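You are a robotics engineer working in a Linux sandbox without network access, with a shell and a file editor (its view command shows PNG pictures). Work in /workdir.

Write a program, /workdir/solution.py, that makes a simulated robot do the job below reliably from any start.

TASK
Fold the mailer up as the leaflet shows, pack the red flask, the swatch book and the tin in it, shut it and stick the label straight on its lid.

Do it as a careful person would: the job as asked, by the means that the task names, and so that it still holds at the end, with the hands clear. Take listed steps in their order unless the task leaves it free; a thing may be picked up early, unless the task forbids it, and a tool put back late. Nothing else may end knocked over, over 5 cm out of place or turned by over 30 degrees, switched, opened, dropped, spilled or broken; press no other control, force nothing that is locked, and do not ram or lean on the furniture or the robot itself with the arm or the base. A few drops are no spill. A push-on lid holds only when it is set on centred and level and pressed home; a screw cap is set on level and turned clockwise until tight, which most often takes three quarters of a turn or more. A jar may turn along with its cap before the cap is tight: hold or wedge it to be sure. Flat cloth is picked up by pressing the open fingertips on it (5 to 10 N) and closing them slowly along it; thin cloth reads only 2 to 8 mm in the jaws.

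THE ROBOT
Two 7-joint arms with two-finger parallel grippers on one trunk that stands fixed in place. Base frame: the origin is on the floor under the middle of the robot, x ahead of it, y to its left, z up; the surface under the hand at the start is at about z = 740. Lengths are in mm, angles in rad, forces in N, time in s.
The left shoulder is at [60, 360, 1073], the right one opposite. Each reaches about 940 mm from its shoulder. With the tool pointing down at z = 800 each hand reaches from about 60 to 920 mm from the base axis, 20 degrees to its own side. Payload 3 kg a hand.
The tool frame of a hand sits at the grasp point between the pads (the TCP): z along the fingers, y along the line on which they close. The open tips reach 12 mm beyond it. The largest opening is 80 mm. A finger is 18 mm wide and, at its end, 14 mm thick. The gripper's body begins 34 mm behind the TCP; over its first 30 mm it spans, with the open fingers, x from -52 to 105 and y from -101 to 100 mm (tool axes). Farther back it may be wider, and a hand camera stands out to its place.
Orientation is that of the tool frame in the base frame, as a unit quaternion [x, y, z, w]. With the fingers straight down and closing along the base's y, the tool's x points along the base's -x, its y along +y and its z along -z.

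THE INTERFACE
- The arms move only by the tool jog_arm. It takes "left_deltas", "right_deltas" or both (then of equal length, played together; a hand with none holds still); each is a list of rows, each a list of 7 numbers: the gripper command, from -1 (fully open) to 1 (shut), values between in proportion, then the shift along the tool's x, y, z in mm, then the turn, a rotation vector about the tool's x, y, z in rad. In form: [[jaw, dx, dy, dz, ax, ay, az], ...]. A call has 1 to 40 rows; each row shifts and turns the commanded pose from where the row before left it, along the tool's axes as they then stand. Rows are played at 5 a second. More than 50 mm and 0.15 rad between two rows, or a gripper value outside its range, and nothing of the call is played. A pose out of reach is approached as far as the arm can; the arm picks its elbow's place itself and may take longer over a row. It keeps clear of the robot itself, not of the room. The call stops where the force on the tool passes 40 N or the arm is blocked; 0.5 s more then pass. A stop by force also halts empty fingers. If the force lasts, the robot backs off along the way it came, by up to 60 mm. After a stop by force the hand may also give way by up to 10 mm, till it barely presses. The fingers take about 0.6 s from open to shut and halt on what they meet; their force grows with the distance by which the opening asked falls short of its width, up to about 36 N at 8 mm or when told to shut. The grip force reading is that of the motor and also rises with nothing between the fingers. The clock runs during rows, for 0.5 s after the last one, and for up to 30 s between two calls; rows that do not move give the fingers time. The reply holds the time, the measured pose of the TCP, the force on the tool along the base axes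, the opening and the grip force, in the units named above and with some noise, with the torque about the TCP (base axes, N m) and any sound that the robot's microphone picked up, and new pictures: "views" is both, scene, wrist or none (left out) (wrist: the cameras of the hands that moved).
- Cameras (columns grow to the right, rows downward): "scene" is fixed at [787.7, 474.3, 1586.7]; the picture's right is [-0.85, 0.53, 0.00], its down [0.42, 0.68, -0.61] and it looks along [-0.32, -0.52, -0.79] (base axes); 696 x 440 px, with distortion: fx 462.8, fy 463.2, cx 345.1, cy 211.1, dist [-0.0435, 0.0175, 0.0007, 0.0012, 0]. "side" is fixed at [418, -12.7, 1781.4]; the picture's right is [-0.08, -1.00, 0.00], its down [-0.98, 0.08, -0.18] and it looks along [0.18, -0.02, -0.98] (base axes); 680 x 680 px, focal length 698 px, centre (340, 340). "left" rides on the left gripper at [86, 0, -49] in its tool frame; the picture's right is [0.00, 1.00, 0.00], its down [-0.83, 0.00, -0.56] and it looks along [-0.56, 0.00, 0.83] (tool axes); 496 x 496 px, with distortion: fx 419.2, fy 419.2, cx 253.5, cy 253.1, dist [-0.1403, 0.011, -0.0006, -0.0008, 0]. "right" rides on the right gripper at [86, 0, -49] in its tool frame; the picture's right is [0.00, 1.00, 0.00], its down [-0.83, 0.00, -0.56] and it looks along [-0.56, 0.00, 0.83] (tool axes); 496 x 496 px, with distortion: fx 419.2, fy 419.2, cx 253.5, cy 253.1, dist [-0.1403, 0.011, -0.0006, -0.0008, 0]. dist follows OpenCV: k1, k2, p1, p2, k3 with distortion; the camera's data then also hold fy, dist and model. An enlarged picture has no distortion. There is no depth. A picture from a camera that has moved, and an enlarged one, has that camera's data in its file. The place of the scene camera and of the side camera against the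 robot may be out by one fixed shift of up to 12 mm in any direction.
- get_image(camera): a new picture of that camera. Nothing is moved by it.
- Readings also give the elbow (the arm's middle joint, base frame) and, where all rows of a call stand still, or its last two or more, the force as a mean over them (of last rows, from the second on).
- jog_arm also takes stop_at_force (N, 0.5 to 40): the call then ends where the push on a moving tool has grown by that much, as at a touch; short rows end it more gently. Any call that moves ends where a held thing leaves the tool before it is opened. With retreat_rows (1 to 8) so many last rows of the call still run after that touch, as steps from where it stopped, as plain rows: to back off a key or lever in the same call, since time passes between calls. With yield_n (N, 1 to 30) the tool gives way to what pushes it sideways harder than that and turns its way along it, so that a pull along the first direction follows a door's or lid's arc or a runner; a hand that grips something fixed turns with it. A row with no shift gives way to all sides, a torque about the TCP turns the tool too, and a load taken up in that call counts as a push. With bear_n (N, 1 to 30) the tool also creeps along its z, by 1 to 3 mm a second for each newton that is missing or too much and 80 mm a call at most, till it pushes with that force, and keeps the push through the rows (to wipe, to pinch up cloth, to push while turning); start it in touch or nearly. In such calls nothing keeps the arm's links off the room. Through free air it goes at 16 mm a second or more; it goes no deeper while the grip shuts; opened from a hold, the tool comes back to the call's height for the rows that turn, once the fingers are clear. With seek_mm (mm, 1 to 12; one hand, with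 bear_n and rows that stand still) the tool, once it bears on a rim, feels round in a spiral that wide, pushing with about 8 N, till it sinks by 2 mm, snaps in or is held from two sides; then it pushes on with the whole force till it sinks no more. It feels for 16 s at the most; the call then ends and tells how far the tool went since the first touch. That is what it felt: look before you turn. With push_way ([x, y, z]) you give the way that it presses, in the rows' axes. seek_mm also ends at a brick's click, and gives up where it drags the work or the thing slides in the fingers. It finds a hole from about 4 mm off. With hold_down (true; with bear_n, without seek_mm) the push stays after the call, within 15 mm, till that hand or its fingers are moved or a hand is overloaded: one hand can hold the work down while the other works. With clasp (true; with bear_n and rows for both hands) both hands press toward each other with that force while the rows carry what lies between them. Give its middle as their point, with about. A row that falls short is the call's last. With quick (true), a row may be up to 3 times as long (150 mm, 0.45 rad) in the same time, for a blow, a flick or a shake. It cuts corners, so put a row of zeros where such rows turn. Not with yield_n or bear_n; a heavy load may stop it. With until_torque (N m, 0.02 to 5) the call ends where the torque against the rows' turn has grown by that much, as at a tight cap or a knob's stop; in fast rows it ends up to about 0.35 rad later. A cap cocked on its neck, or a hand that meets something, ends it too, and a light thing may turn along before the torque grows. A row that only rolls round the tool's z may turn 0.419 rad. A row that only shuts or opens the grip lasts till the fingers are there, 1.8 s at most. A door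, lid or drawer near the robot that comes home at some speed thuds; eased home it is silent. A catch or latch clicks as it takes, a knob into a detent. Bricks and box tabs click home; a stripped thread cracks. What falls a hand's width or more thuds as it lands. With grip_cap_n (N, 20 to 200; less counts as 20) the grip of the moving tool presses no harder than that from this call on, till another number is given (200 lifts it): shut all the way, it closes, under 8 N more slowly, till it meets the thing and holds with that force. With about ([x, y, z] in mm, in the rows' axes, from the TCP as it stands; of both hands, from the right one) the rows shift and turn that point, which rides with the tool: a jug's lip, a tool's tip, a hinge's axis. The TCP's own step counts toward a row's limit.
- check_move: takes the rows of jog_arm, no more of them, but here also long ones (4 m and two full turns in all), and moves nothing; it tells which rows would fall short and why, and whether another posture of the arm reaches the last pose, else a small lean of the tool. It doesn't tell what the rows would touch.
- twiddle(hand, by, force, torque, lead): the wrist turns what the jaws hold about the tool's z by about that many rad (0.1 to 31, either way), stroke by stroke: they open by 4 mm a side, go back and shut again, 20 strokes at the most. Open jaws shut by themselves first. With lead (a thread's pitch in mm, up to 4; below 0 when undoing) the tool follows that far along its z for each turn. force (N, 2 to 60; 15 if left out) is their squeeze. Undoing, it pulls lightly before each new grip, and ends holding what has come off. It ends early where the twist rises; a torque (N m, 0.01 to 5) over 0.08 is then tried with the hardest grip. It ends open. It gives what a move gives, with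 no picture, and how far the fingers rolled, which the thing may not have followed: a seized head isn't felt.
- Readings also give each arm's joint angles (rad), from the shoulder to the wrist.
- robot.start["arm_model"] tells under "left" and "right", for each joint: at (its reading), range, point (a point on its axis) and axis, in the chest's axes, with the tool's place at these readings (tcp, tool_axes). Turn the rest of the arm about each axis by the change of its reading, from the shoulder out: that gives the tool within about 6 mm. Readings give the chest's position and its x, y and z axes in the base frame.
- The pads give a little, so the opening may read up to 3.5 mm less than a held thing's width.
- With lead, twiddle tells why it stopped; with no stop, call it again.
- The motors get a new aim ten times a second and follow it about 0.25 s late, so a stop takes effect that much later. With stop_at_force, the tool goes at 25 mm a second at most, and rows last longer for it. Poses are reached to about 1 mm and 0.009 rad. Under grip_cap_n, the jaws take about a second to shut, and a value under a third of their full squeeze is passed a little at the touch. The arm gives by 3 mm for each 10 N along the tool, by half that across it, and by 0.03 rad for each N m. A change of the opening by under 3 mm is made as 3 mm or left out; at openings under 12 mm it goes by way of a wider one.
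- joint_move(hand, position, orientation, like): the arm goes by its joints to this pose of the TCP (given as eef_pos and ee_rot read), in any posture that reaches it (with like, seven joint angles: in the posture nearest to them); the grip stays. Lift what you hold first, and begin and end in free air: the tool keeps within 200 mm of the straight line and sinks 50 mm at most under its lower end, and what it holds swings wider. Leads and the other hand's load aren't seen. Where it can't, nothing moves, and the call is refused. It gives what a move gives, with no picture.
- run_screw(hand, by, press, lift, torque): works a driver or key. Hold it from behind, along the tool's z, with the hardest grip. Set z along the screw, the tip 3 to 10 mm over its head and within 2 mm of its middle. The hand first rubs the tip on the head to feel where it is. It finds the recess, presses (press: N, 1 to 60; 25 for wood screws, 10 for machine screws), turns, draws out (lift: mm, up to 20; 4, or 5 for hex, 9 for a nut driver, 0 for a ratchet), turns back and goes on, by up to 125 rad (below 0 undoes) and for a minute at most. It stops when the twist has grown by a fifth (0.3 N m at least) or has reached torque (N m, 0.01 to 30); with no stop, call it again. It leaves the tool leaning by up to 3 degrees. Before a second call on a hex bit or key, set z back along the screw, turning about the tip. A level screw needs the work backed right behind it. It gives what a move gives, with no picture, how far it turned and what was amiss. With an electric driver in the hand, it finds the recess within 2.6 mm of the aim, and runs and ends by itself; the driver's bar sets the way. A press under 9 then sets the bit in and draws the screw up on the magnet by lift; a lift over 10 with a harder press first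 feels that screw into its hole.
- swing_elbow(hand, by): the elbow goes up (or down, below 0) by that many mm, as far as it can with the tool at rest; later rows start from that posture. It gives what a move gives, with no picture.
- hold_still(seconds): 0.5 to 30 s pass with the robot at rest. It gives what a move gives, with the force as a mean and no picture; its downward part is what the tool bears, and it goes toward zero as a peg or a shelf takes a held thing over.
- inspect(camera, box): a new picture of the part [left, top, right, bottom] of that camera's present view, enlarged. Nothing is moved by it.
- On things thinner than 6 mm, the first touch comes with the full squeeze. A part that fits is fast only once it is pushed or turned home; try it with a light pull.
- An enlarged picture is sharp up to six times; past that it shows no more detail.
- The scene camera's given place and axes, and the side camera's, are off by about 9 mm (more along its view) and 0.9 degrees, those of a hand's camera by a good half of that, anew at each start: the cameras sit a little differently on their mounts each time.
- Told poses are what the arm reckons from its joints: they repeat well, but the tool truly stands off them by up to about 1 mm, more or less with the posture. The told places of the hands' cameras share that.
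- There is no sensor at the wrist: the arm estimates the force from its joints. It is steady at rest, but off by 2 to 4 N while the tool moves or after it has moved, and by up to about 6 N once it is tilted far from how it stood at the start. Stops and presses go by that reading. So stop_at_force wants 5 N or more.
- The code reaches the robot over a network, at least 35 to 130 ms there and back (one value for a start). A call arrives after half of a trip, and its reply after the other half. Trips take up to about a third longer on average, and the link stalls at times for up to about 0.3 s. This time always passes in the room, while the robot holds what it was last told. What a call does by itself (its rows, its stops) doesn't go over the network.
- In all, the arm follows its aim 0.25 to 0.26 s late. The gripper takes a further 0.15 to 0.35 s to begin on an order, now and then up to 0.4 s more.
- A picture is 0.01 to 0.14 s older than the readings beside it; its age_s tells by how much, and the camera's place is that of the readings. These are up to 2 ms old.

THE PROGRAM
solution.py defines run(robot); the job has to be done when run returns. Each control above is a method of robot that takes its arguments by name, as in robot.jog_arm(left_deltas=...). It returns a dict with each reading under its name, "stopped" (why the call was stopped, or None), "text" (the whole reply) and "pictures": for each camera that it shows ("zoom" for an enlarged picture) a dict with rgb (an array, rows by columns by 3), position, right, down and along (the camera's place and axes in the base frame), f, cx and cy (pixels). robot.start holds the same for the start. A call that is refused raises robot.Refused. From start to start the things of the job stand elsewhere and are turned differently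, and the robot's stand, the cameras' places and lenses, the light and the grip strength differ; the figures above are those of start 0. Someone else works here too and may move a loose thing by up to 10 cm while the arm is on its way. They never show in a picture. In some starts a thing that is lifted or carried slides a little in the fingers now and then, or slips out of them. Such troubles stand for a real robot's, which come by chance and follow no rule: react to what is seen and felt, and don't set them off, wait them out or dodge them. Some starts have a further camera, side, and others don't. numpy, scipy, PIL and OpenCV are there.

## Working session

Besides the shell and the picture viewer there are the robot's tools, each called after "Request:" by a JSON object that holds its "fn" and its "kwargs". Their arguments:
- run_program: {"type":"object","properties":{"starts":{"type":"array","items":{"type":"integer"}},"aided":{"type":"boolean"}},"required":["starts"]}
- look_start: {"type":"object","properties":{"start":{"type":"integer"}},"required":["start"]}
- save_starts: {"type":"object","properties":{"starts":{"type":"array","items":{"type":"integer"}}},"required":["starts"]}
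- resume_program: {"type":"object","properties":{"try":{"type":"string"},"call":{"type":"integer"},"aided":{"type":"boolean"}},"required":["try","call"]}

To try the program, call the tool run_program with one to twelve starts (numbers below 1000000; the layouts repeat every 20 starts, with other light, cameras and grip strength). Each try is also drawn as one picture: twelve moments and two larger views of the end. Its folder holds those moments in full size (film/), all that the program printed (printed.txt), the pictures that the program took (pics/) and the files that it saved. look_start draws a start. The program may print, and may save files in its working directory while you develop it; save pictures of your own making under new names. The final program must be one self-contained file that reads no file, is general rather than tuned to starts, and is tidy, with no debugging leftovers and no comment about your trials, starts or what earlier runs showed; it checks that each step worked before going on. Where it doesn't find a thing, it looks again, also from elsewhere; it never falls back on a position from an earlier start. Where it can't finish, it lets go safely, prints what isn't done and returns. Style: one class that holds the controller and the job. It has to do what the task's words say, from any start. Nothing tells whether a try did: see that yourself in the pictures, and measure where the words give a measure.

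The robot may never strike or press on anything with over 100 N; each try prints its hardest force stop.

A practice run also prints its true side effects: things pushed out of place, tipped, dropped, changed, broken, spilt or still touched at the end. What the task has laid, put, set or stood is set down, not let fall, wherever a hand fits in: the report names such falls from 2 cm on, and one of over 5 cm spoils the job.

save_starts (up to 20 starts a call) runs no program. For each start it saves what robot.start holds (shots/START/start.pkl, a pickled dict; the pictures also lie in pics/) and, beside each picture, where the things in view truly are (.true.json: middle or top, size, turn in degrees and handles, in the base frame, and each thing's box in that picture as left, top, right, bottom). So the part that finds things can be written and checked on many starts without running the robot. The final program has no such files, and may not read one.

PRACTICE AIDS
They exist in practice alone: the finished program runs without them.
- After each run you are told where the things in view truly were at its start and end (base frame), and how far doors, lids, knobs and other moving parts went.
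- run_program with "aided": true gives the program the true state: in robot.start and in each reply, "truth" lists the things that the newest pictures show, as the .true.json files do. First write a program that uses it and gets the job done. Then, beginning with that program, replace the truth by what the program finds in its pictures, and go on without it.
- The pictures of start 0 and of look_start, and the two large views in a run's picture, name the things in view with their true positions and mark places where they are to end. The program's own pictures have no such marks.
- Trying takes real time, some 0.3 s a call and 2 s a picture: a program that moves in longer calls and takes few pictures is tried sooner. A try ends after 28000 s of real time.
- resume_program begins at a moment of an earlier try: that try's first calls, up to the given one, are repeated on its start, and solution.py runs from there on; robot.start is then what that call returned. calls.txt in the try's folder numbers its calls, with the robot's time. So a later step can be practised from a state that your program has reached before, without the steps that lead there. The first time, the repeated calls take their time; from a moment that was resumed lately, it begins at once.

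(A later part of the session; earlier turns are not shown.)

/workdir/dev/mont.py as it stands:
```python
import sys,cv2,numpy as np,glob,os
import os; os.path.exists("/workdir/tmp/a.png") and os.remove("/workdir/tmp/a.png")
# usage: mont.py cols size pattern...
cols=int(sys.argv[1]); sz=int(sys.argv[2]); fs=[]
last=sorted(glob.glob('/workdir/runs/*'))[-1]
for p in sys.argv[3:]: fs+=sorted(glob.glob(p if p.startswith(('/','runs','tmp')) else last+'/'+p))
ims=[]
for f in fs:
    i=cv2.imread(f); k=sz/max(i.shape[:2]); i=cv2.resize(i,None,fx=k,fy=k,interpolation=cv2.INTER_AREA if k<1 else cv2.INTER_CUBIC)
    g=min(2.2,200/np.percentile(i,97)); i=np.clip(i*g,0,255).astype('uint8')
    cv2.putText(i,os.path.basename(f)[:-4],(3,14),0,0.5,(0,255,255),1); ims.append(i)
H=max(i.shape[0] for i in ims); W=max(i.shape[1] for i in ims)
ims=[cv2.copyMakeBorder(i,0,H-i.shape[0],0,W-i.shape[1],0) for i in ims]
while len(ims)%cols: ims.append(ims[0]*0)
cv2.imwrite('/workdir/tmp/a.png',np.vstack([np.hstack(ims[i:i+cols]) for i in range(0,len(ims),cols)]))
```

Request:
{"fn": "resume_program", "kwargs": {"try": "091_start0", "call": 471, "aided": true}}

```text
start 0: the program ran to its end; ended at 1016 s after 10 calls; force stops 0; side effects: none; picture: runs/105_start0/film.png
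truly, at the start (base frame, mm): mailer middle [556.0, -63.0, 742.0], turned -123.0 degrees; red flask middle [471.0, 275.0, 749.0], turned 169.0 degrees; mailer inside top [560.0, -66.0, 743.0], turned -123.0 degrees; swatch book middle [657.0, 255.0, 748.0], turned 120.0 degrees; tin middle [552.0, 272.0, 749.0], turned 171.0 degrees; label middle [671.0, -326.0, 815.0], turned -122.0 degrees; mailer right back ear middle [564.0, -205.0, 742.0], turned to -0.0 degrees (shut 90.0, open 0.0); mailer right wall top middle [474.0, -191.0, 742.0], turned to -0.0 degrees (shut 90.0, open 0.0); mailer right inner wall middle [458.0, -217.0, 742.0], turned to 0.0 degrees (shut 90.0, open 0.0); mailer right outer wall middle [491.0, -165.0, 742.0], turned to 0.0 degrees (shut 90.0, open 0.0); mailer right lid wing middle [642.0, -240.0, 742.0], turned to 0.0 degrees (shut 90.0, open 0.0); mailer left front ear middle [549.0, 78.0, 742.0], turned to -0.0 degrees (shut 90.0, open 0.0); label feeder middle [709.0, -350.0, 777.0], turned -122.0 degrees; mailer right front ear middle [425.0, -115.0, 742.0], turned to -0.0 degrees (shut 90.0, open 0.0); mailer back wall middle [627.0, -109.0, 742.0], turned to -0.1 degrees (shut 90.0, open 0.0); mailer lid middle [696.0, -153.0, 742.0], turned to 0.0 degrees (shut 90.0, open 0.0)
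truly, at the end (base frame, mm): label middle [527.0, -79.0, 796.0], turned -86.0 degrees; mailer left wall top middle [520.0, 31.0, 797.0], turned to 80.3 degrees (shut 90.0, open 0.0); mailer lid middle [527.0, -59.0, 794.0], turned to 91.4 degrees (shut 90.0, open 0.0); mailer left lid wing middle [521.0, 21.0, 774.0], turned to 96.3 degrees (shut 90.0, open 0.0); mailer left inner wall middle [520.0, 27.0, 771.0], turned to 98.8 degrees (shut 90.0, open 0.0); mailer left outer wall middle [520.0, 34.0, 769.0], turned to 89.6 degrees (shut 90.0, open 0.0); mailer front wall middle [470.0, -63.0, 769.0], turned to 89.3 degrees (shut 90.0, open 0.0); mailer tuck flap middle [473.0, -63.0, 768.0], turned to 88.1 degrees (shut 90.0, open 0.0); mailer right wall top middle [533.0, -149.0, 797.0], turned to 78.2 degrees (shut 90.0, open 0.0); mailer back wall middle [582.0, -55.0, 769.0], turned to 91.0 degrees (shut 90.0, open 0.0); mailer right lid wing middle [532.0, -139.0, 774.0], turned to 94.6 degrees (shut 90.0, open 0.0); mailer right inner wall middle [532.0, -145.0, 771.0], turned to 100.9 degrees (shut 90.0, open 0.0); mailer right outer wall middle [533.0, -152.0, 769.0], turned to 89.6 degrees (shut 90.0, open 0.0); label feeder middle [709.0, -350.0, 777.0], turned -122.0 degrees
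truly, parts that move: mailer right back ear turns from 90 (shut) to 0 (open) degrees: -0 at the start, -0 to -0 on the way, -0 at the end; mailer right wall top turns from 90 (shut) to 0 (open) degrees: -0 at the start, -0 to 78.2 on the way, 78.2 at the end; mailer right inner wall turns from 90 (shut) to 0 (open) degrees: 0 at the start, 0 to 100.9 on the way, 100.9 at the end; mailer right outer wall turns from 90 (shut) to 0 (open) degrees: 0 at the start, 0 to 89.6 on the way, 89.6 at the end; mailer right lid wing turns from 90 (shut) to 0 (open) degrees: 0 at the start, 0 to 94.6 on the way, 94.6 at the end; mailer left front ear turns from 90 (shut) to 0 (open) degrees: -0 at the start, -0 to -0 on the way, -0 at the end; mailer right front ear turns from 90 (shut) to 0 (open) degrees: -0 at the start, -0 to -0 on the way, -0 at the end; mailer back wall turns from 90 (shut) to 0 (open) degrees: -0.1 at the start, -0.1 to 91 on the way, 91 at the end
472 jog_arm robot 2.2 wall 6.9 03  l:[ 8 15 75] F[-4 -5 15] o0 r:[ 22 -22  82] F[-3 -4 -1] o16 
473 jog_arm robot 2.3 wall 7.4 05  l:[ 8 15 75] F[-4 -5 15] o0 r:[ 21 -37  80] F[-2 -3  0] o16 
474 jog_arm robot 1.8 wall 84.4 07  l:[ 8 15 75] F[-4 -5 15] o0 r:[ 21 -47  80] F[-3 -4 -1] o16 
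475 jog_arm robot 1.4 wall 68.2 09  l:[ 8 15 75] F[-3 -2 13] o0 r:[  22 -125  190] F[-2 -3  0] o16 
476 jog_arm robot 1.1 wall 48.9 10  l:[17 -3 80] F[ 0  0 -1] o0 r:[  22 -124  190] F[-2 -3  0] o16 
477 jog_arm robot 2.0 wall 86.7 12  l:[17 -3 75] F[ 0 -1 14] o0 r:[  22 -124  190] F[-2 -3 -1] o16 
478 jog_arm robot 1.2 wall 57.4 13  l:[ 17 -26  80] F[ 0  0 -1] o0 r:[  22 -124  190] F[-2 -3 -1] o16 
479 jog_arm robot 1.9 wall 86.0 15  l:[ 16 -26  74] F[ 3 -1 12] o0 r:[  22 -124  190] F[-3 -4 -1] o16 
480 jog_arm robot 1.6 wall 96.9 16  l:[-67  -1 203] F[ 1 -2  0] o0 r:[  22 -124  190] F[-2 -3  0] o16 
481 get_image robot 0.0 wall 10.9 16  l:[-67  -1 203] F[ 1 -2  0] o0 r:[  22 -124  190] F[-2 -3  0] o16
```

```bash
cd /workdir; cat runs/105_start0/log.txt; cut -c1-400 tmp/d1.txt | grep -v "^ "; python dev/mont.py 2 600 runs/105_start0/v*snap.jpg runs/105_start0/film/11*
```

```text
  spot[481] label 0.75 [528.9 -79.2 273.5] [ 1.9 -0.2]
{'red flask': array([370., 249.,  68.]), 'swatch book': array([538., 308., 114.]), 'tin': array([428., 346.,   0.]), 'label': array([ 320., -364.,  259.])} 250.0
2:[392.   8. -48.] 3:[536. -16. -83.] 3{'rise REACH left': -99} 4:[536.  44. -90.] 4{'rise REACH right': -99} 5:[572.  32. -90.] 6:[464. -64. -90.] aside red flask
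20 [ inf  inf 153.  inf 153.]
35 [inf inf inf inf inf]
50 [ inf  inf 119.  inf 119.]
65 [ inf  inf 113.  inf 113.]
80 [191.  inf  inf 191.  49.]
8 aside tin 2:[ 392. -100.  -15.] 3:[452. -52. -83.] 4:[476.   8. -83.] 4{'rise REACH right': -99} 5:[ 536. -136.  -69.] 6:[464. -52. -83.] aside red flask  13{'strain peel_label': -135} | T 1051 pics 70 calls 400 cpu 33
9 aside red flask 2:[476.  68. -48.] 2{'rise REACH left': -99} 3:[572.  44. -83.] 4:[572. 104. -90.] 5:[560.  32. -90.] 6:[464. -16. -83.]  7{'strain hold_tuck': -132, 'strain bend_wing': -134} | T 1021 pics 69 calls 385 cpu 29
11 aside swatch book 2:[536. -76. -48.] 3:[536. -76. -83.] 4:[524.  68. -69.] 4{'rise REACH right': -99} 5:[524.  -4. -97.] 6:[524. -40. -83.] | T 1025 pics 69 calls 387 cpu 26
Traceback (most recent call last):
RuntimeError: the label is out of reach
Traceback (most recent call last):
RuntimeError: the label is out of reach
```

View /workdir/tmp/a.png

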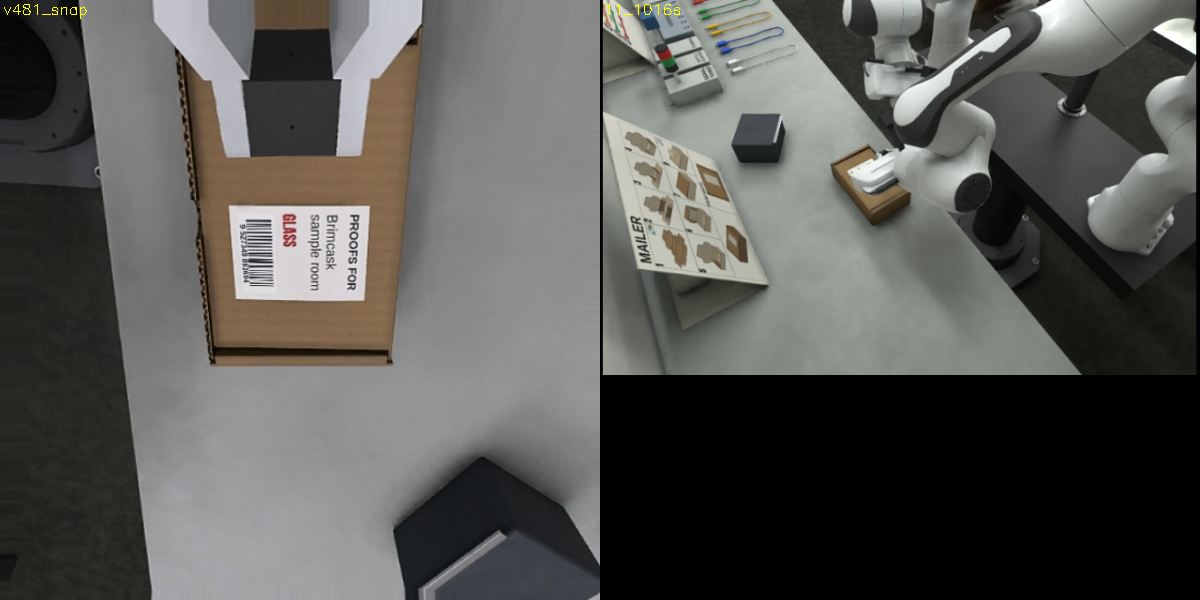

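```bash
cd /workdir; ls; ls src dev tmp | head -150; wc -l src/*.py dev/core.py
```

```text
dev
log.txt
pics
runs
shots
solution.py
src
start0
tmp
dev:
L
T
__pycache__
arm.py
core.py
dbg.py
ed.py
exp.py
job.py
lib.py
mk
model.py
mont.py
sum.py
summ.py
top.py
wrapper.py
x_back.py

src:
10_head.py
15_const.py
20_geom.py
30_model.py
35_things.py
40_zones.py
45_poses.py
50_motion.py
60_see.py
65_things.py
70_plan.py
75_items.py
80_fold.py
85_close.py
90_job.py

tmp:
R.pkl
a.png
b.png
b1.py
b2.py
b3.py
c.py
d1.txt
d2.txt
dry.py
dry0.txt
dry10.txt
dry12.txt
dry13.txt
dry16.txt
dry19.txt
dry2.txt
dry7.txt
e1.py
e2.py
e3.py
e4.py
e5.py
f.py
f1.py
g.py
g2.py
hist.py
k.py
k2.py
k3.py
k4.py
lat.py
log.txt
map0.pkl
map1.pkl
map10.pkl
map11.pkl
map12.pkl
map13.pkl
map15.pkl
map16.pkl
map17.pkl
map18.pkl
map19.pkl
map2.pkl
map3.pkl
map4.pkl
map5.pkl
map6.pkl
map7.pkl
map8.pkl
map9.pkl
o1
o2
off.py
p482.png
p85.png
queue.txt
r.py
sc0.png
sc1.png
sc2.png
sc3.png
sd0.png
sd1.png
src_087
t.py
t1.py
t2.py
t3.py
unused.py
v.py
x6.py
x_slow.py
    35 src/10_head.py
    29 src/15_const.py
    94 src/20_geom.py
    68 src/30_model.py
    51 src/35_things.py
    71 src/40_zones.py
   228 src/45_poses.py
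   313 src/50_motion.py
   186 src/60_see.py
    87 src/65_things.py
    78 src/70_plan.py
   180 src/75_items.py
   284 src/80_fold.py
   173 src/85_close.py
    46 src/90_job.py
  1923 dev/core.py
  3846 total
```

```bash
cd /workdir; cat src/10_head.py src/15_const.py src/20_geom.py src/30_model.py src/35_things.py
```

```text
"""Folds a roll-end mailer, packs three things in it, shuts it and labels it.

Lengths are in mm and angles in degrees.  The mailer's frame lies on the table under the middle
of its floor, with X to the right and Y toward the lid.
"""
import contextlib
import itertools
import re

import cv2
import numpy as np
from scipy import ndimage
from scipy.spatial import cKDTree
from scipy.spatial.distance import cdist
from scipy.spatial.transform import Rotation

HANDS = ("left", "right")
OTHER = {"left": "right", "right": "left"}
SIDE = {"left": -1, "right": 1}        # the side of the mailer, along its X, where a hand works
TABLE = 740.0
TRAVEL_HEIGHT = TABLE + 265            # fingertips pass over the open lid from here up
ROBOT_FRONT = 178                      # nearer to the robot than this, fingertips keep off the table's level
LOOK_LIMIT = 290                       # nearer to the robot than this, a raised hand meets its head
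CRAMPED = 335                          # nearer to its shoulder than this, an arm can hardly hold its hand upright
STRETCHED = 0.5                        # rad at which the elbow joint counts as straight
CAMERA_AT = (86, 0, -49)               # hand camera in the tool frame
CAMERA_TILT = 34.26                    # angle between its view and the fingers
CANVAS = 560                           # pixels across a picture once it is freed of distortion
CARD = 3.0                             # thickness of the mailer's card
CARD_HUE = 0.21                        # its excess of red over blue, as a share of both
TIP = 12                               # the fingertips reach this far beyond the tool's origin

# Joint angles of an arm with its hand held down before it, with the elbow from far out to far in.
ELBOWS = [(1.14, -1.09, -1.23, 2.38, -1.00, 1.44, 0.43), (0.50, -0.38, -0.79, 2.46, -0.32, 0.97, -0.07),
          (-0.51, -0.27, 0.19, 2.47, 0.06, 0.93, -0.37), (-1.45, -0.56, 1.07, 2.44, 0.56, 1.06, -0.75)]
# Rods (end, end, radius) that fill a hand, in the tool frame.
HAND_RODS = [((0, -72, -62), (0, 72, -62), 31), ((88, 0, -62), (30, 0, -90), 20),
             ((0, -65, -125), (0, 65, -125), 26), ((0, 0, 0), (0, 0, -40), 14)]


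def box_outline(x0, x1, y0, y1):
    return [(x0, y0), (x1, y0), (x1, y1), (x0, y1)]


# The mailer's panels: parent, a point of the crease, the way out from the crease, and the outline.
PANELS = {
    "floor": (None, (0, 0), (0, 1), box_outline(-93.25, 93.25, -56.5, 56.5)),
    "front": ("floor", (0, -56.5), (0, -1), box_outline(-90.5, 90.5, -111.5, -56.5)),
    "back": ("floor", (0, 56.5), (0, 1), box_outline(-90.5, 90.5, 56.5, 111.5)),
    "lid": ("back", (0, 111.5), (0, 1), box_outline(-82.5, 82.5, 111.5, 221)),
    "tuck": ("lid", (0, 221), (0, 1), [(-77.5, 221), (77.5, 221), (77.5, 251), (72.2, 263.7),
                                       (59.5, 269.5), (-59.5, 269.5), (-72.2, 263.7), (-77.5, 251)]),
}
EAR = [(90.5, 59), (142.5, 59), (142.5, 93), (118, 107.6), (90.5, 109.5)]
WING = [(82.5, 114), (95, 118), (108, 127.5), (121, 147), (128, 162), (128, 199), (82.5, 214)]
for _hand, _s in SIDE.items():
    for _name, _parent, _x, _flip, _outline in (
            ("wing", "lid", 82.5, 1, WING), ("front ear", "front", 90.5, -1, EAR),
            ("back ear", "back", 90.5, 1, EAR), ("wall", "floor", 93.25, 1, box_outline(93.25, 148.3, -58, 58)),
            ("top", _hand + " wall", 148.3, 1, box_outline(148.3, 155.2, -54, 54)),
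            ("lining", _hand + " top", 155.2, 1, [(155.2, -54), (208.5, -50.5), (208.5, 50.5), (155.2, 54)])):
        PANELS[f"{_hand} {_name}"] = (_parent, (_s * _x, 0), (_s, 0),
                                      [(_s * x, _flip * y) for x, y in _outline])


def vec(*values):
    return np.array(values, float)


def sin(degrees):
    return np.sin(np.radians(degrees))


def cos(degrees):
    return np.cos(np.radians(degrees))


def wrap(degrees):
    return (degrees + 180) % 360 - 180


def heading(v):
    return np.degrees(np.arctan2(v[1], v[0]))


def spin(rotvec):
    return cv2.Rodrigues(np.asarray(rotvec, float))[0]


def rotvec(matrix):
    return Rotation.from_matrix(matrix).as_rotvec()


def turn(axis, degrees):
    return spin(np.radians(degrees) * np.eye(3)["xyz".index(axis)])


def pose(point=(0, 0, 0), rotation=np.eye(3)):
    matrix = np.eye(4)
    matrix[:3, :3], matrix[:3, 3] = rotation, point
    return matrix


def on_table(x, y, yaw):
    return pose((x, y, TABLE), turn("z", yaw))


def raised(frame, height):
    return pose((0, 0, height)) @ frame


def apply(frame, points):
    return np.asarray(points, float) @ frame[:3, :3].T + frame[:3, 3]


def upright(yaw, lean=0):
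    """The tool pointing down with its camera toward yaw; a lean above 0 raises the camera."""
    return turn("z", yaw) @ turn("x", 180) @ turn("y", lean)


def viewpoint(target, yaw, slant, distance):
    """The tool pose whose camera looks at target from the side yaw, slant off the vertical."""
    rotation = upright(yaw, CAMERA_TILT - slant)
    ahead = vec(*CAMERA_AT) + distance * vec(-sin(CAMERA_TILT), 0, cos(CAMERA_TILT))
    return pose(np.asarray(target) - rotation @ ahead, rotation)


def between(start, end, part):
    swing = rotvec(start[:3, :3].T @ end[:3, :3])
    return pose(start[:3, 3] + part * (end[:3, 3] - start[:3, 3]),
                start[:3, :3] @ spin(part * swing))


def ramp(keys, counts):
    """Steps from each tuple of numbers to the next; the first tuple itself is left out."""
    keys = np.array(keys, float)
    return [k for a, b, n in zip(keys, keys[1:], counts) for k in np.linspace(a, b, n + 1)[1:]]



def apart(start, end):
    """How far two poses are apart, in mm and in rad."""
    return np.linalg.norm(end[:3, 3] - start[:3, 3]), np.linalg.norm(rotvec(start[:3, :3].T @ end[:3, :3]))


def posed(frame, path):
    """A path of steps, each a pose or a pair of a pose and an opening, brought out of a frame."""
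    path = path if isinstance(path, list) else [path]
    return [(frame @ step[0], step[1]) if isinstance(step, tuple) else frame @ step for step in path]


def only_pose(step):
    return step[0] if isinstance(step, tuple) else step


def over(tool):
    """The pose raised to the travel height."""
    return raised(tool, max(0, TRAVEL_HEIGHT - tool[2, 3]))

def panel_frames(angles):
    """Where each panel is moved to, in the mailer's frame, by the creases' angles."""
    frames = {"floor": np.eye(4)}
    for name in CREASES:
        parent, (x, y), (dx, dy), _ = PANELS[name]
        rotation, hinge = spin(np.radians(angles[name]) * vec(dy, -dx, 0)), vec(x, y, CARD / 2)
        frames[name] = frames[parent] @ pose(hinge - rotation @ hinge, rotation)
    return np.array(list(frames.values()))


def sample_panels():
    """The panels' corners and points along their edges: rows of panel, point and edge direction."""
    corners, edges = [], []
    for index, (_, _, _, outline) in enumerate(PANELS.values()):
        ring = np.array(outline, float)
        for a, b in zip(ring, np.roll(ring, -1, axis=0)):
            length = np.linalg.norm(b - a)
            count = int(length / 5) + 1
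            for z in (0, CARD):
                corners.append((index, *a, z))
                edges += [(index, *(a + (b - a) * (k + 0.5) / count), z, *(b - a) / length, 0)
                          for k in range(count)]
    return np.array(corners), np.array(edges)


CREASES = list(PANELS)[1:]
CORNERS, EDGES = sample_panels()


def placed(samples, place, angles, along=0):
    """Samples of the panels in the base frame, moved by along in their edges' direction."""
    frames = (on_table(*place) @ panel_frames(angles))[samples[:, 0].astype(int)]
    points = samples[:, 1:4] + along * samples[:, -3:]
    return np.einsum("nij,nj->ni", frames[:, :3, :3], points) + frames[:, :3, 3]


def project(camera, points):
    """Pixels of points for a camera given as (pose, focal length)."""
    frame, focal = camera
    local = (np.asarray(points, float) - frame[:3, 3]) @ frame[:3, :3]
    return CANVAS / 2 + focal * local[..., :2] / np.maximum(local[..., 2:], 15)


def fill_hull(mask, pixels, scale=1):
    corners = np.round(16 * ((pixels + 0.5) * scale - 0.5)).astype(np.int32)
    cv2.fillConvexPoly(mask, cv2.convexHull(corners), 1, cv2.LINE_8, 4)


def silhouette(camera, place, angles, scale):
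    pixels = project(camera, placed(CORNERS, place, angles))
    mask = np.zeros((int(CANVAS * scale),) * 2, np.uint8)
    for part in np.split(pixels, np.flatnonzero(np.diff(CORNERS[:, 0])) + 1):
        fill_hull(mask, part, scale)
    return mask


def pick_pixels(image, pixels, outside=0, how=cv2.INTER_LINEAR):
    pixels = np.asarray(pixels, np.float32)
    return cv2.remap(image, pixels[..., 0], pixels[..., 1], how, borderValue=outside)


def seen_from_above(image, camera, frame, half_x, half_y, step, outside=0):
    """The picture laid on the plane of frame: rows along its x, columns along its y."""
    x, y = np.meshgrid(np.arange(-half_x, half_x + step / 2, step),
                       np.arange(-half_y, half_y + step / 2, step), indexing="ij")
    return pick_pixels(image, project(camera, apply(frame, np.dstack([x, y, 0 * x]))), outside)



def warmth(rgb):
    red, _, blue = cv2.split(rgb)
    return np.clip((red - blue) / (red + blue + 0.1) / 0.3 - 0.9, 0, 1)


def blueness(rgb):
    red, _, blue = cv2.split(rgb)
    return np.clip((blue - red - 0.05) / 0.2, 0, 1)


def whiteness(rgb):
    return np.log(np.clip(rgb[..., 1], 0.65, None))


LIKE = 0.65                            # the least likeness at which a thing counts as found
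ITEMS = {"red flask": (22, 46), "swatch book": (16, 44), "tin": (24, 24)}    # half width and length
GRASP_HEIGHT = {"red flask": 18, "swatch book": 17, "tin": 19}
PLACE_IN_BOX = {"red flask": (-31, 26.5), "swatch book": (37, 26.5), "tin": (3, 34)}    # X and height of the tool

# How a thing looks from above: its colour, the height of its outline, and patches of that colour
# (half width, from and to along its length, level), the first of them being its surroundings.
LOOKS = {
    "red flask": (warmth, 13, [(31, -55, 55, 0), (22, -46, 27, 1), (8, 27, 46, 1), (10, -36, 20, 0.6)]),
    "swatch book": (whiteness, 16, [(25, -53, 53, 0), (16, -44, 44, 1), (5, -37, 37, 0.2)]),
    "tin": (blueness, 17, [(33, -33, 33, 0), (24, -24, 24, 1), (12, -12, 12, 0.4)]),
    "label": (whiteness, 75, [(42, -50, 54, 0), (42, -7, 54, -0.6), (28, -38, 38, 1), (21, -32, -5, 0.2), (21, -5, 30, 0.5)]),
}


def best_match(name, image, yaws, step):
    """Likeness, offset from the image's middle and yaw of the best match of a thing's look."""
    count, best = int(68 / step), (-1, None, None)
    u, v = np.mgrid[-count:count + 1, -count:count + 1].astype(np.float32) * step
    for yaw in yaws:
        x, y = cos(yaw) * u + sin(yaw) * v, cos(yaw) * v - sin(yaw) * u
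        x, y = (np.hypot(x, y), 0 * y) if name == "tin" else (np.abs(x), y)
        pattern, mask = np.zeros_like(u), np.zeros_like(u)
        for half, start, end, level in LOOKS[name][2]:
            share = np.clip(np.minimum(half - x, np.minimum(y - start, end - y)) / step + 0.5, 0, 1)
            pattern, mask = pattern + share * (level - pattern), np.maximum(mask, share)
        mask /= mask.sum()
        pattern -= (pattern * mask).sum()
        spread = cv2.filter2D(image ** 2, -1, mask) - cv2.filter2D(image, -1, mask) ** 2
        likeness = cv2.filter2D(image, -1, pattern * mask) / np.sqrt((spread + 0.005) * (pattern ** 2 * mask).sum())
        likeness = likeness[count:-count, count:-count]
        at = np.unravel_index(likeness.argmax(), likeness.shape)
        if likeness[at] > best[0]:
            best = (likeness[at], (np.array(at) - (np.array(likeness.shape) - 1) / 2) * step, yaw)
    return best
```

```bash
cd /workdir; cat src/40_zones.py src/45_poses.py
```

```text
# The map of the table.
CELL, MAP_HALF, MAP_FRAME = 5, (500, 750), on_table(550, 0, 0)
MAP = np.dstack(np.meshgrid(np.arange(50, 1051, CELL), np.arange(-750, 751, CELL), TABLE, indexing="ij"))

WORK_PLACE = vec(550, 20, -90)         # where both arms reach all of the box best

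# Zones that the mailer or the hands take up: X from and to, Y from and to, and the lowest height.
BLANK = [(-143, 143, -112, 112, 0), (-211, 211, -58, 58, 0), (-128, 128, 112, 215, 0), (-78, 78, 215, 270, 0)]
FRONT_ZONE = BLANK + [(-45, 45, -232, -112, 0)]
BACK_ZONE = [(-22, 22, 270, 425, 0), (-110, 110, 130, 400, 30), (-105, 105, -175, -20, 30)]
CARRY_ZONE = [(-80, 80, -160, 45, 55), (-170, 170, -75, -40, 55)]
EAR_ZONE = [(140, 245, 30, 95, 0), (80, 300, -175, 90, 30)]
SIDE_ZONE = EAR_ZONE + [(200, 255, -20, 20, 0), (95, 345, -125, 50, 30), (95, 300, 50, 125, 30)]
CLOSING_ZONE = [(-460, -95, -110, 110, 40), (-460, 460, -45, 195, 85), (95, 180, -110, 0, 60),
                (-260, -150, 110, 205, 60), (150, 260, 65, 205, 60)]


def footprint(name):
    """The rectangle that a thing stands on, and its height; the label's is that of its feeder."""
    if name == "label":
        return -62, 62, -38, 106, 80
    return -ITEMS[name][0], ITEMS[name][0], -ITEMS[name][1], ITEMS[name][1], 20


def gaps_to(name, place, x, y):
    """How far points are from the footprint of a thing at a place."""
    (x0, x1, y0, y1, _), x, y, yaw = footprint(name), x - place[0], y - place[1], place[2]
    u, v = cos(yaw) * x + sin(yaw) * y, cos(yaw) * y - sin(yaw) * x
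    return np.hypot(u, v) - x1 if name == "tin" else np.hypot(u - u.clip(x0, x1), v - v.clip(y0, y1))


def discs(zone, side=1):
    """Discs (x, y, height, radius) that cover a zone, mirrored to that side."""
    def middles(low, high):
        count = int((high - low) / 25) + 1
        return low + (np.arange(count) + 0.5) * (high - low) / count

    return np.array([(side * x, y, z, 13) for x0, x1, y0, y1, z in zone
                     for x in middles(x0, x1) for y in middles(y0, y1)])


def shifted(spots, places):
    """The discs as they lie for each of many places (x, y, yaw)."""
    x, y, yaw = np.reshape(places, (-1, 3)).T[..., None]
    u, v, height, radius = spots.T
    return np.stack(np.broadcast_arrays(x + cos(yaw) * u - sin(yaw) * v, y + sin(yaw) * u + cos(yaw) * v,
                                        height, radius), axis=-1).astype(np.float32)


def grid(*axes):
    return np.stack(np.meshgrid(*axes), axis=-1).reshape(-1, len(axes)).astype(float)


def unlike(costs, places, count):
    """So many pairs of a cost and a place: the cheapest first, and none like an earlier one."""
    best = []
    for _ in range(count):
        best.append((costs.min(), places[costs.argmin()]))
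        costs = np.where(np.abs((places - best[-1][1]) * (1, 1, 3)).max(axis=1) < 35, np.inf, costs)
    return best


def hand_discs(tool, opening):
    """Discs that cover the fingers, body and camera of a hand."""
    parts = [(0, sign * (opening / 2 + 8), z, 10) for sign in (-1, 1) for z in (2, -16)]
    parts += [(0, y, -58, 24) for y in np.linspace(-80, 80, 7)] + [(90, 0, -66, 20), (-40, 0, -64, 18)]
    parts += [(0, 0, z, 52) for z in (-130, -190, -250)]
    points, radii = apply(tool, np.array(parts)[:, :3]), np.array(parts)[:, 3]
    return np.column_stack([points[:, :2], points[:, 2] - TABLE - radii, radii])


# ---------------------------------------------------------------------- poses in the mailer's frame

LID_CHAIN = ((56.5, 1.5), (55, 109.5, 48))             # back wall, lid and tuck, seen along X
SIDE_CHAIN = ((93.2, 1.5), (55, 7, 53))                # outer wall, its top and lining, seen along Y
OPEN_LID = pose((0, 57.3, 56.5), turn("x", -13))       # the lid at rest on the finished walls


def on_chain(chain, angles, distance):
    """The point that far along a chain of panels, and the normal of the outer face there."""
    point, slope = vec(*chain[0]), 0
    for length, angle in zip(chain[1], angles):
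        slope += angle
        point = point + min(length, distance) * vec(cos(slope), sin(slope))
        distance -= length
        if distance <= 1e-6:
            break
    return point, vec(sin(slope), -cos(slope))


def toward(side):
    """The yaw of the mailer's X on that side."""
    return 90 - 90 * side


def touching(point, rotation, part):
    """The pose that brings a part of the tool to a point."""
    return pose(np.asarray(point, float) - rotation @ np.asarray(part, float), rotation)


def floor_press(x, y, z, yaw, lean):
    return pose((x, y, z), upright(yaw, -lean))


def front_finger(x, rotation, y, z):
    """The open hand with the lowest outer corner of its rear finger at x, y and z."""
    tip = touching((x, y, z), rotation, (0, 54 * np.sign(rotation[1, 1]), TIP))
    return raised(tip, 9 * abs(rotation[2, 0]))


def tuck_edge(side, back, lid, tuck, squeeze):
    """The shut fingers' side against the free edge of the tuck."""
    (y, z), normal = on_chain(LID_CHAIN, (back, lid, tuck), 212.5)
    return pose((0, y + 1.5 * normal[0] + 14 - squeeze, z - 1.5 + TIP), upright(toward(side)))


def behind_lid(y, z, lean=28):
    """The shut fingers' tip at y and z, leaning away from the box."""
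    return touching((0, y, z), upright(90, -lean), (-7, 0, TIP))


def lid_swing(angle, radius=None):
    """The shut fingers under the tuck, at an angle round the foot of the back wall."""
    radius = radius or np.interp(angle, (6, 25, 60, 90, 105), (210, 209, 206, 200, 198))
    return behind_lid(56.5 + radius * cos(angle) - 18 * sin(20), 1.5 + radius * sin(angle) - 18 * cos(20), 20)


def back_push(angle):
    point, normal = on_chain(LID_CHAIN, (angle,), 45)
    return behind_lid(*(point + 1.5 * normal), np.interp(angle, (90, 160), (28, 24)))


def back_hold(y, z):
    return floor_press(0, y, z, -90, 24)


def wall_grip(side, y, z, x=55):
    """Astride the front wall, leaning out to that side."""
    return pose((side * x, y, z), turn("x", 2.5) @ upright(toward(side), -18))


def tipped(side, angle):
    """How the box moves as it is tipped onto that side."""
    hinge = vec(side * 93, 0, 1.5)
    return raised(touching(hinge, turn("y", side * angle), hinge), min(2.5, angle / 2))


def inner_finger(side, point, opening, forward=0, outward=0):
    """The camera to the front, and the tip of the finger that is nearer the middle at a point."""
    rotation = turn("y", side * outward) @ upright(-90, -forward)
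    return touching(vec(side, 1, 1) * point, rotation, (0, side * (opening / 2 + 7), TIP)), opening


def ear_push(side, end, wall, angle, gap=0, radius=None):
    """A fingertip on the outside of the ear at the front (end -1) or back (end 1) wall."""
    radius = radius or np.interp(angle, (0, 25, 45, 70), (52, 48, 42, 37) if end > 0 else (42, 42, 41, 37))
    forward, outward = (30, np.interp(angle, (10, 70), (12, 0))) if end > 0 else (0, 0)
    off = 1.5 + gap + 9 * abs(cos(angle)) + 12 * sin(angle) + forward / 3 * max(0, cos(angle))
    point = (vec(90.5, end * (56.5 + 42 * cos(wall)), 29) + radius * vec(cos(angle), -end * sin(angle), 0)
             + off * vec(sin(angle), end * cos(angle), 0))
    return inner_finger(side, point, 80, forward, outward)


def flap_edge(side, wall, squeeze, outward):
    """The shut fingers' side against the free edge of a straight side flap."""
    point, normal = on_chain(SIDE_CHAIN, (wall, 0, 0), 115)
    x, z = (point + 1.5 * normal + (10 - squeeze) * vec(cos(outward), -sin(outward))
            - 18 * vec(sin(outward), cos(outward)))
    return inner_finger(side, (x, 0, z), 0, 0, outward)


def flap_face(side, wall, top, lining, along, opening):
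    """The inner fingertip on the outer face of the lining."""
    point, normal = on_chain(SIDE_CHAIN, (wall, top, lining), 62 + along)
    x, z = point + 1.5 * normal + 7 * vec(cos(22), -sin(22))
    return inner_finger(side, (x, 0, z), opening, 0, 22)


def flap_pinch(side, x, z, opening, outward):
    """The jaws over the rolled side, with the outer pad's tip at x and z."""
    x, z = vec(x, z) - (opening + 7) * vec(cos(outward), -sin(outward))
    return inner_finger(side, (x, 0, z), opening, 0, outward)


def astride(side, z):
    return pose((side * 89.2, 0, z), upright(-90))


def level(side, point, tilt, part=(-9, 0, TIP)):
    """The hand coming from that side, tilted from the vertical, with its camera up."""
    return touching(point, upright(toward(-side), tilt), part)


def tuck_grip(side, bend=0, above=0, x=5):
    return OPEN_LID @ pose((0, 0, 109.5), turn("x", bend)) @ pose((side * x, 0, 25 + above), upright(toward(side), -8))


def wing_push(side, angle, opening=40, gap=0, radius=36, tilt=75, height=68):
    """The front fingertip on the outside of a wing of the open lid."""
    x, y = (vec(82.5, 0) + radius * vec(cos(angle), -sin(angle))
            + (1.5 + gap + 7 * abs(cos(angle))) * vec(sin(angle), cos(angle)))
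    return OPEN_LID @ level(side, (side * x, y + 7 + opening / 2, height), tilt, (9, 0, TIP)), opening


def tuck_push(angle, gap=0):
    """The front fingertip on the outside of the tuck."""
    point, normal = on_chain(LID_CHAIN, (90, -13, angle), 201.5)
    y, z = point + (1.5 + gap + 7 * abs(normal[0])) * normal
    return pose((-5, y + 37, z + TIP), upright(0)), 60


def lid_push(lid, along, opening, gap=0):
    """The rear fingertip on the outside of the lid."""
    point, normal = on_chain(LID_CHAIN, (90, lid), 55 + along)
    y, z = point + 1.5 * normal
    return pose((0, y + gap - opening / 2, z + TIP), upright(0)), opening


def lid_straddle(lid, tuck, opening):
    """The rear fingertip on the lid and the front one on the tuck."""
    crease, normal = on_chain(LID_CHAIN, (90, lid, tuck), 164.501)
    tips = [lid_push(lid, along, opening) for along in np.arange(20, 105, 0.25)]
    return min(tips, key=lambda t: abs((t[0][1:3, 3] - (opening / 2, TIP) - crease) @ normal - 1.5))


def in_box(x, z, y=-12):
    return pose((x, y, z), upright(-90))


def label_grip(slant, y, z, pitch, opening):
    """Coming at a slant from the right, with the label's free end at y and z on the lower pad.

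    The frame is the label's, at its free end; the pads slope by pitch.
    """
    rotation = turn("x", -pitch) @ turn("z", slant) @ np.array([[-1, 0, 0], [0, 0, 1], [0, 1, 0]])
    normal, down = vec(0, sin(pitch), cos(pitch)), vec(0, cos(pitch), -sin(pitch))
    point = vec(0, y, z) + normal * opening / 2 + down * (15 - TIP * cos(slant) - 9 * sin(slant))
    return pose(point, rotation), opening


def label_lay(slant, y, z, pitch, opening=0):
    """The same grip over the lid of the shut box."""
    return posed(pose((22, -42, 56.3)), label_grip(slant, y, z, pitch, opening))[0]


def label_press(x, y, z):
    return level(-1, (x, y, z), 60)


def box_rest(x, z):
    """The left hand's fingers lying on the left side of the box."""
    return level(-1, (-x, 0, z), 82)


# The main poses that a hand goes through in a piece of work; its posture is chosen by them.

def back_paths(side):
    return ([back_hold(-25, 100), back_hold(-36, 17)],
            [raised(tuck_edge(side, 0, 0, 0, -12), 60), tuck_edge(side, 0, 0, 0, 0), lid_swing(6, 222),
             *map(lid_swing, (35, 70, 88, 102, 70, 40)), behind_lid(240, 30), behind_lid(136, 10),
             back_push(100), back_push(155)])


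def ear_start(side, end, wall):
    return ear_push(side, end, wall, 0, gap=6, radius=66 if end > 0 else 42)[0]


def ear_path(side, end):
    return [raised(ear_start(side, end, 80), 50)] + [ear_push(side, end, 80, angle) for angle in (0, 40, 90, 140)]


def tipping_path(side):
    return [tipped(side, angle) @ wall_grip(-side, -57.7, 36) for angle in (0, 30, 62, 30, 0)]


def side_path(side):
    return [inner_finger(side, (235, 0, 130), 0), flap_edge(side, 22, -14, 15), flap_edge(side, 70, 3, 22),
            flap_pinch(side, 102, 46, 56, 22), flap_pinch(side, 97, 27, 28, -8), astride(side, 25)]


def wing_path(side):
    return [wing_push(side, 0, gap=15, radius=110, tilt=45, height=110), wing_push(side, 0, gap=15, radius=70),
            wing_push(side, 80), wing_push(side, 161, 14.4)]


def tuck_path(side):
    return [tuck_grip(side, above=55), *[tuck_grip(side, 72), tuck_push(122)] * (side > 0), tuck_grip(side)]


def shutting_paths():
    return ([box_rest(130, 90), box_rest(91, 58)],
            [raised(lid_push(-13, 99, 80, 12)[0], 70), lid_push(0, 99, 80), lid_push(48, 95, 56), lid_push(90, 62, 56)])


def label_paths(slant):
    return ([label_lay(slant, 21, 110, 40), label_lay(slant, 21, 52, 40), label_lay(slant, -80, 120, 40),
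             label_lay(slant, 12.5, 22, 60)], [label_press(-80, 20, 130), label_press(14, 20, 58)])
```

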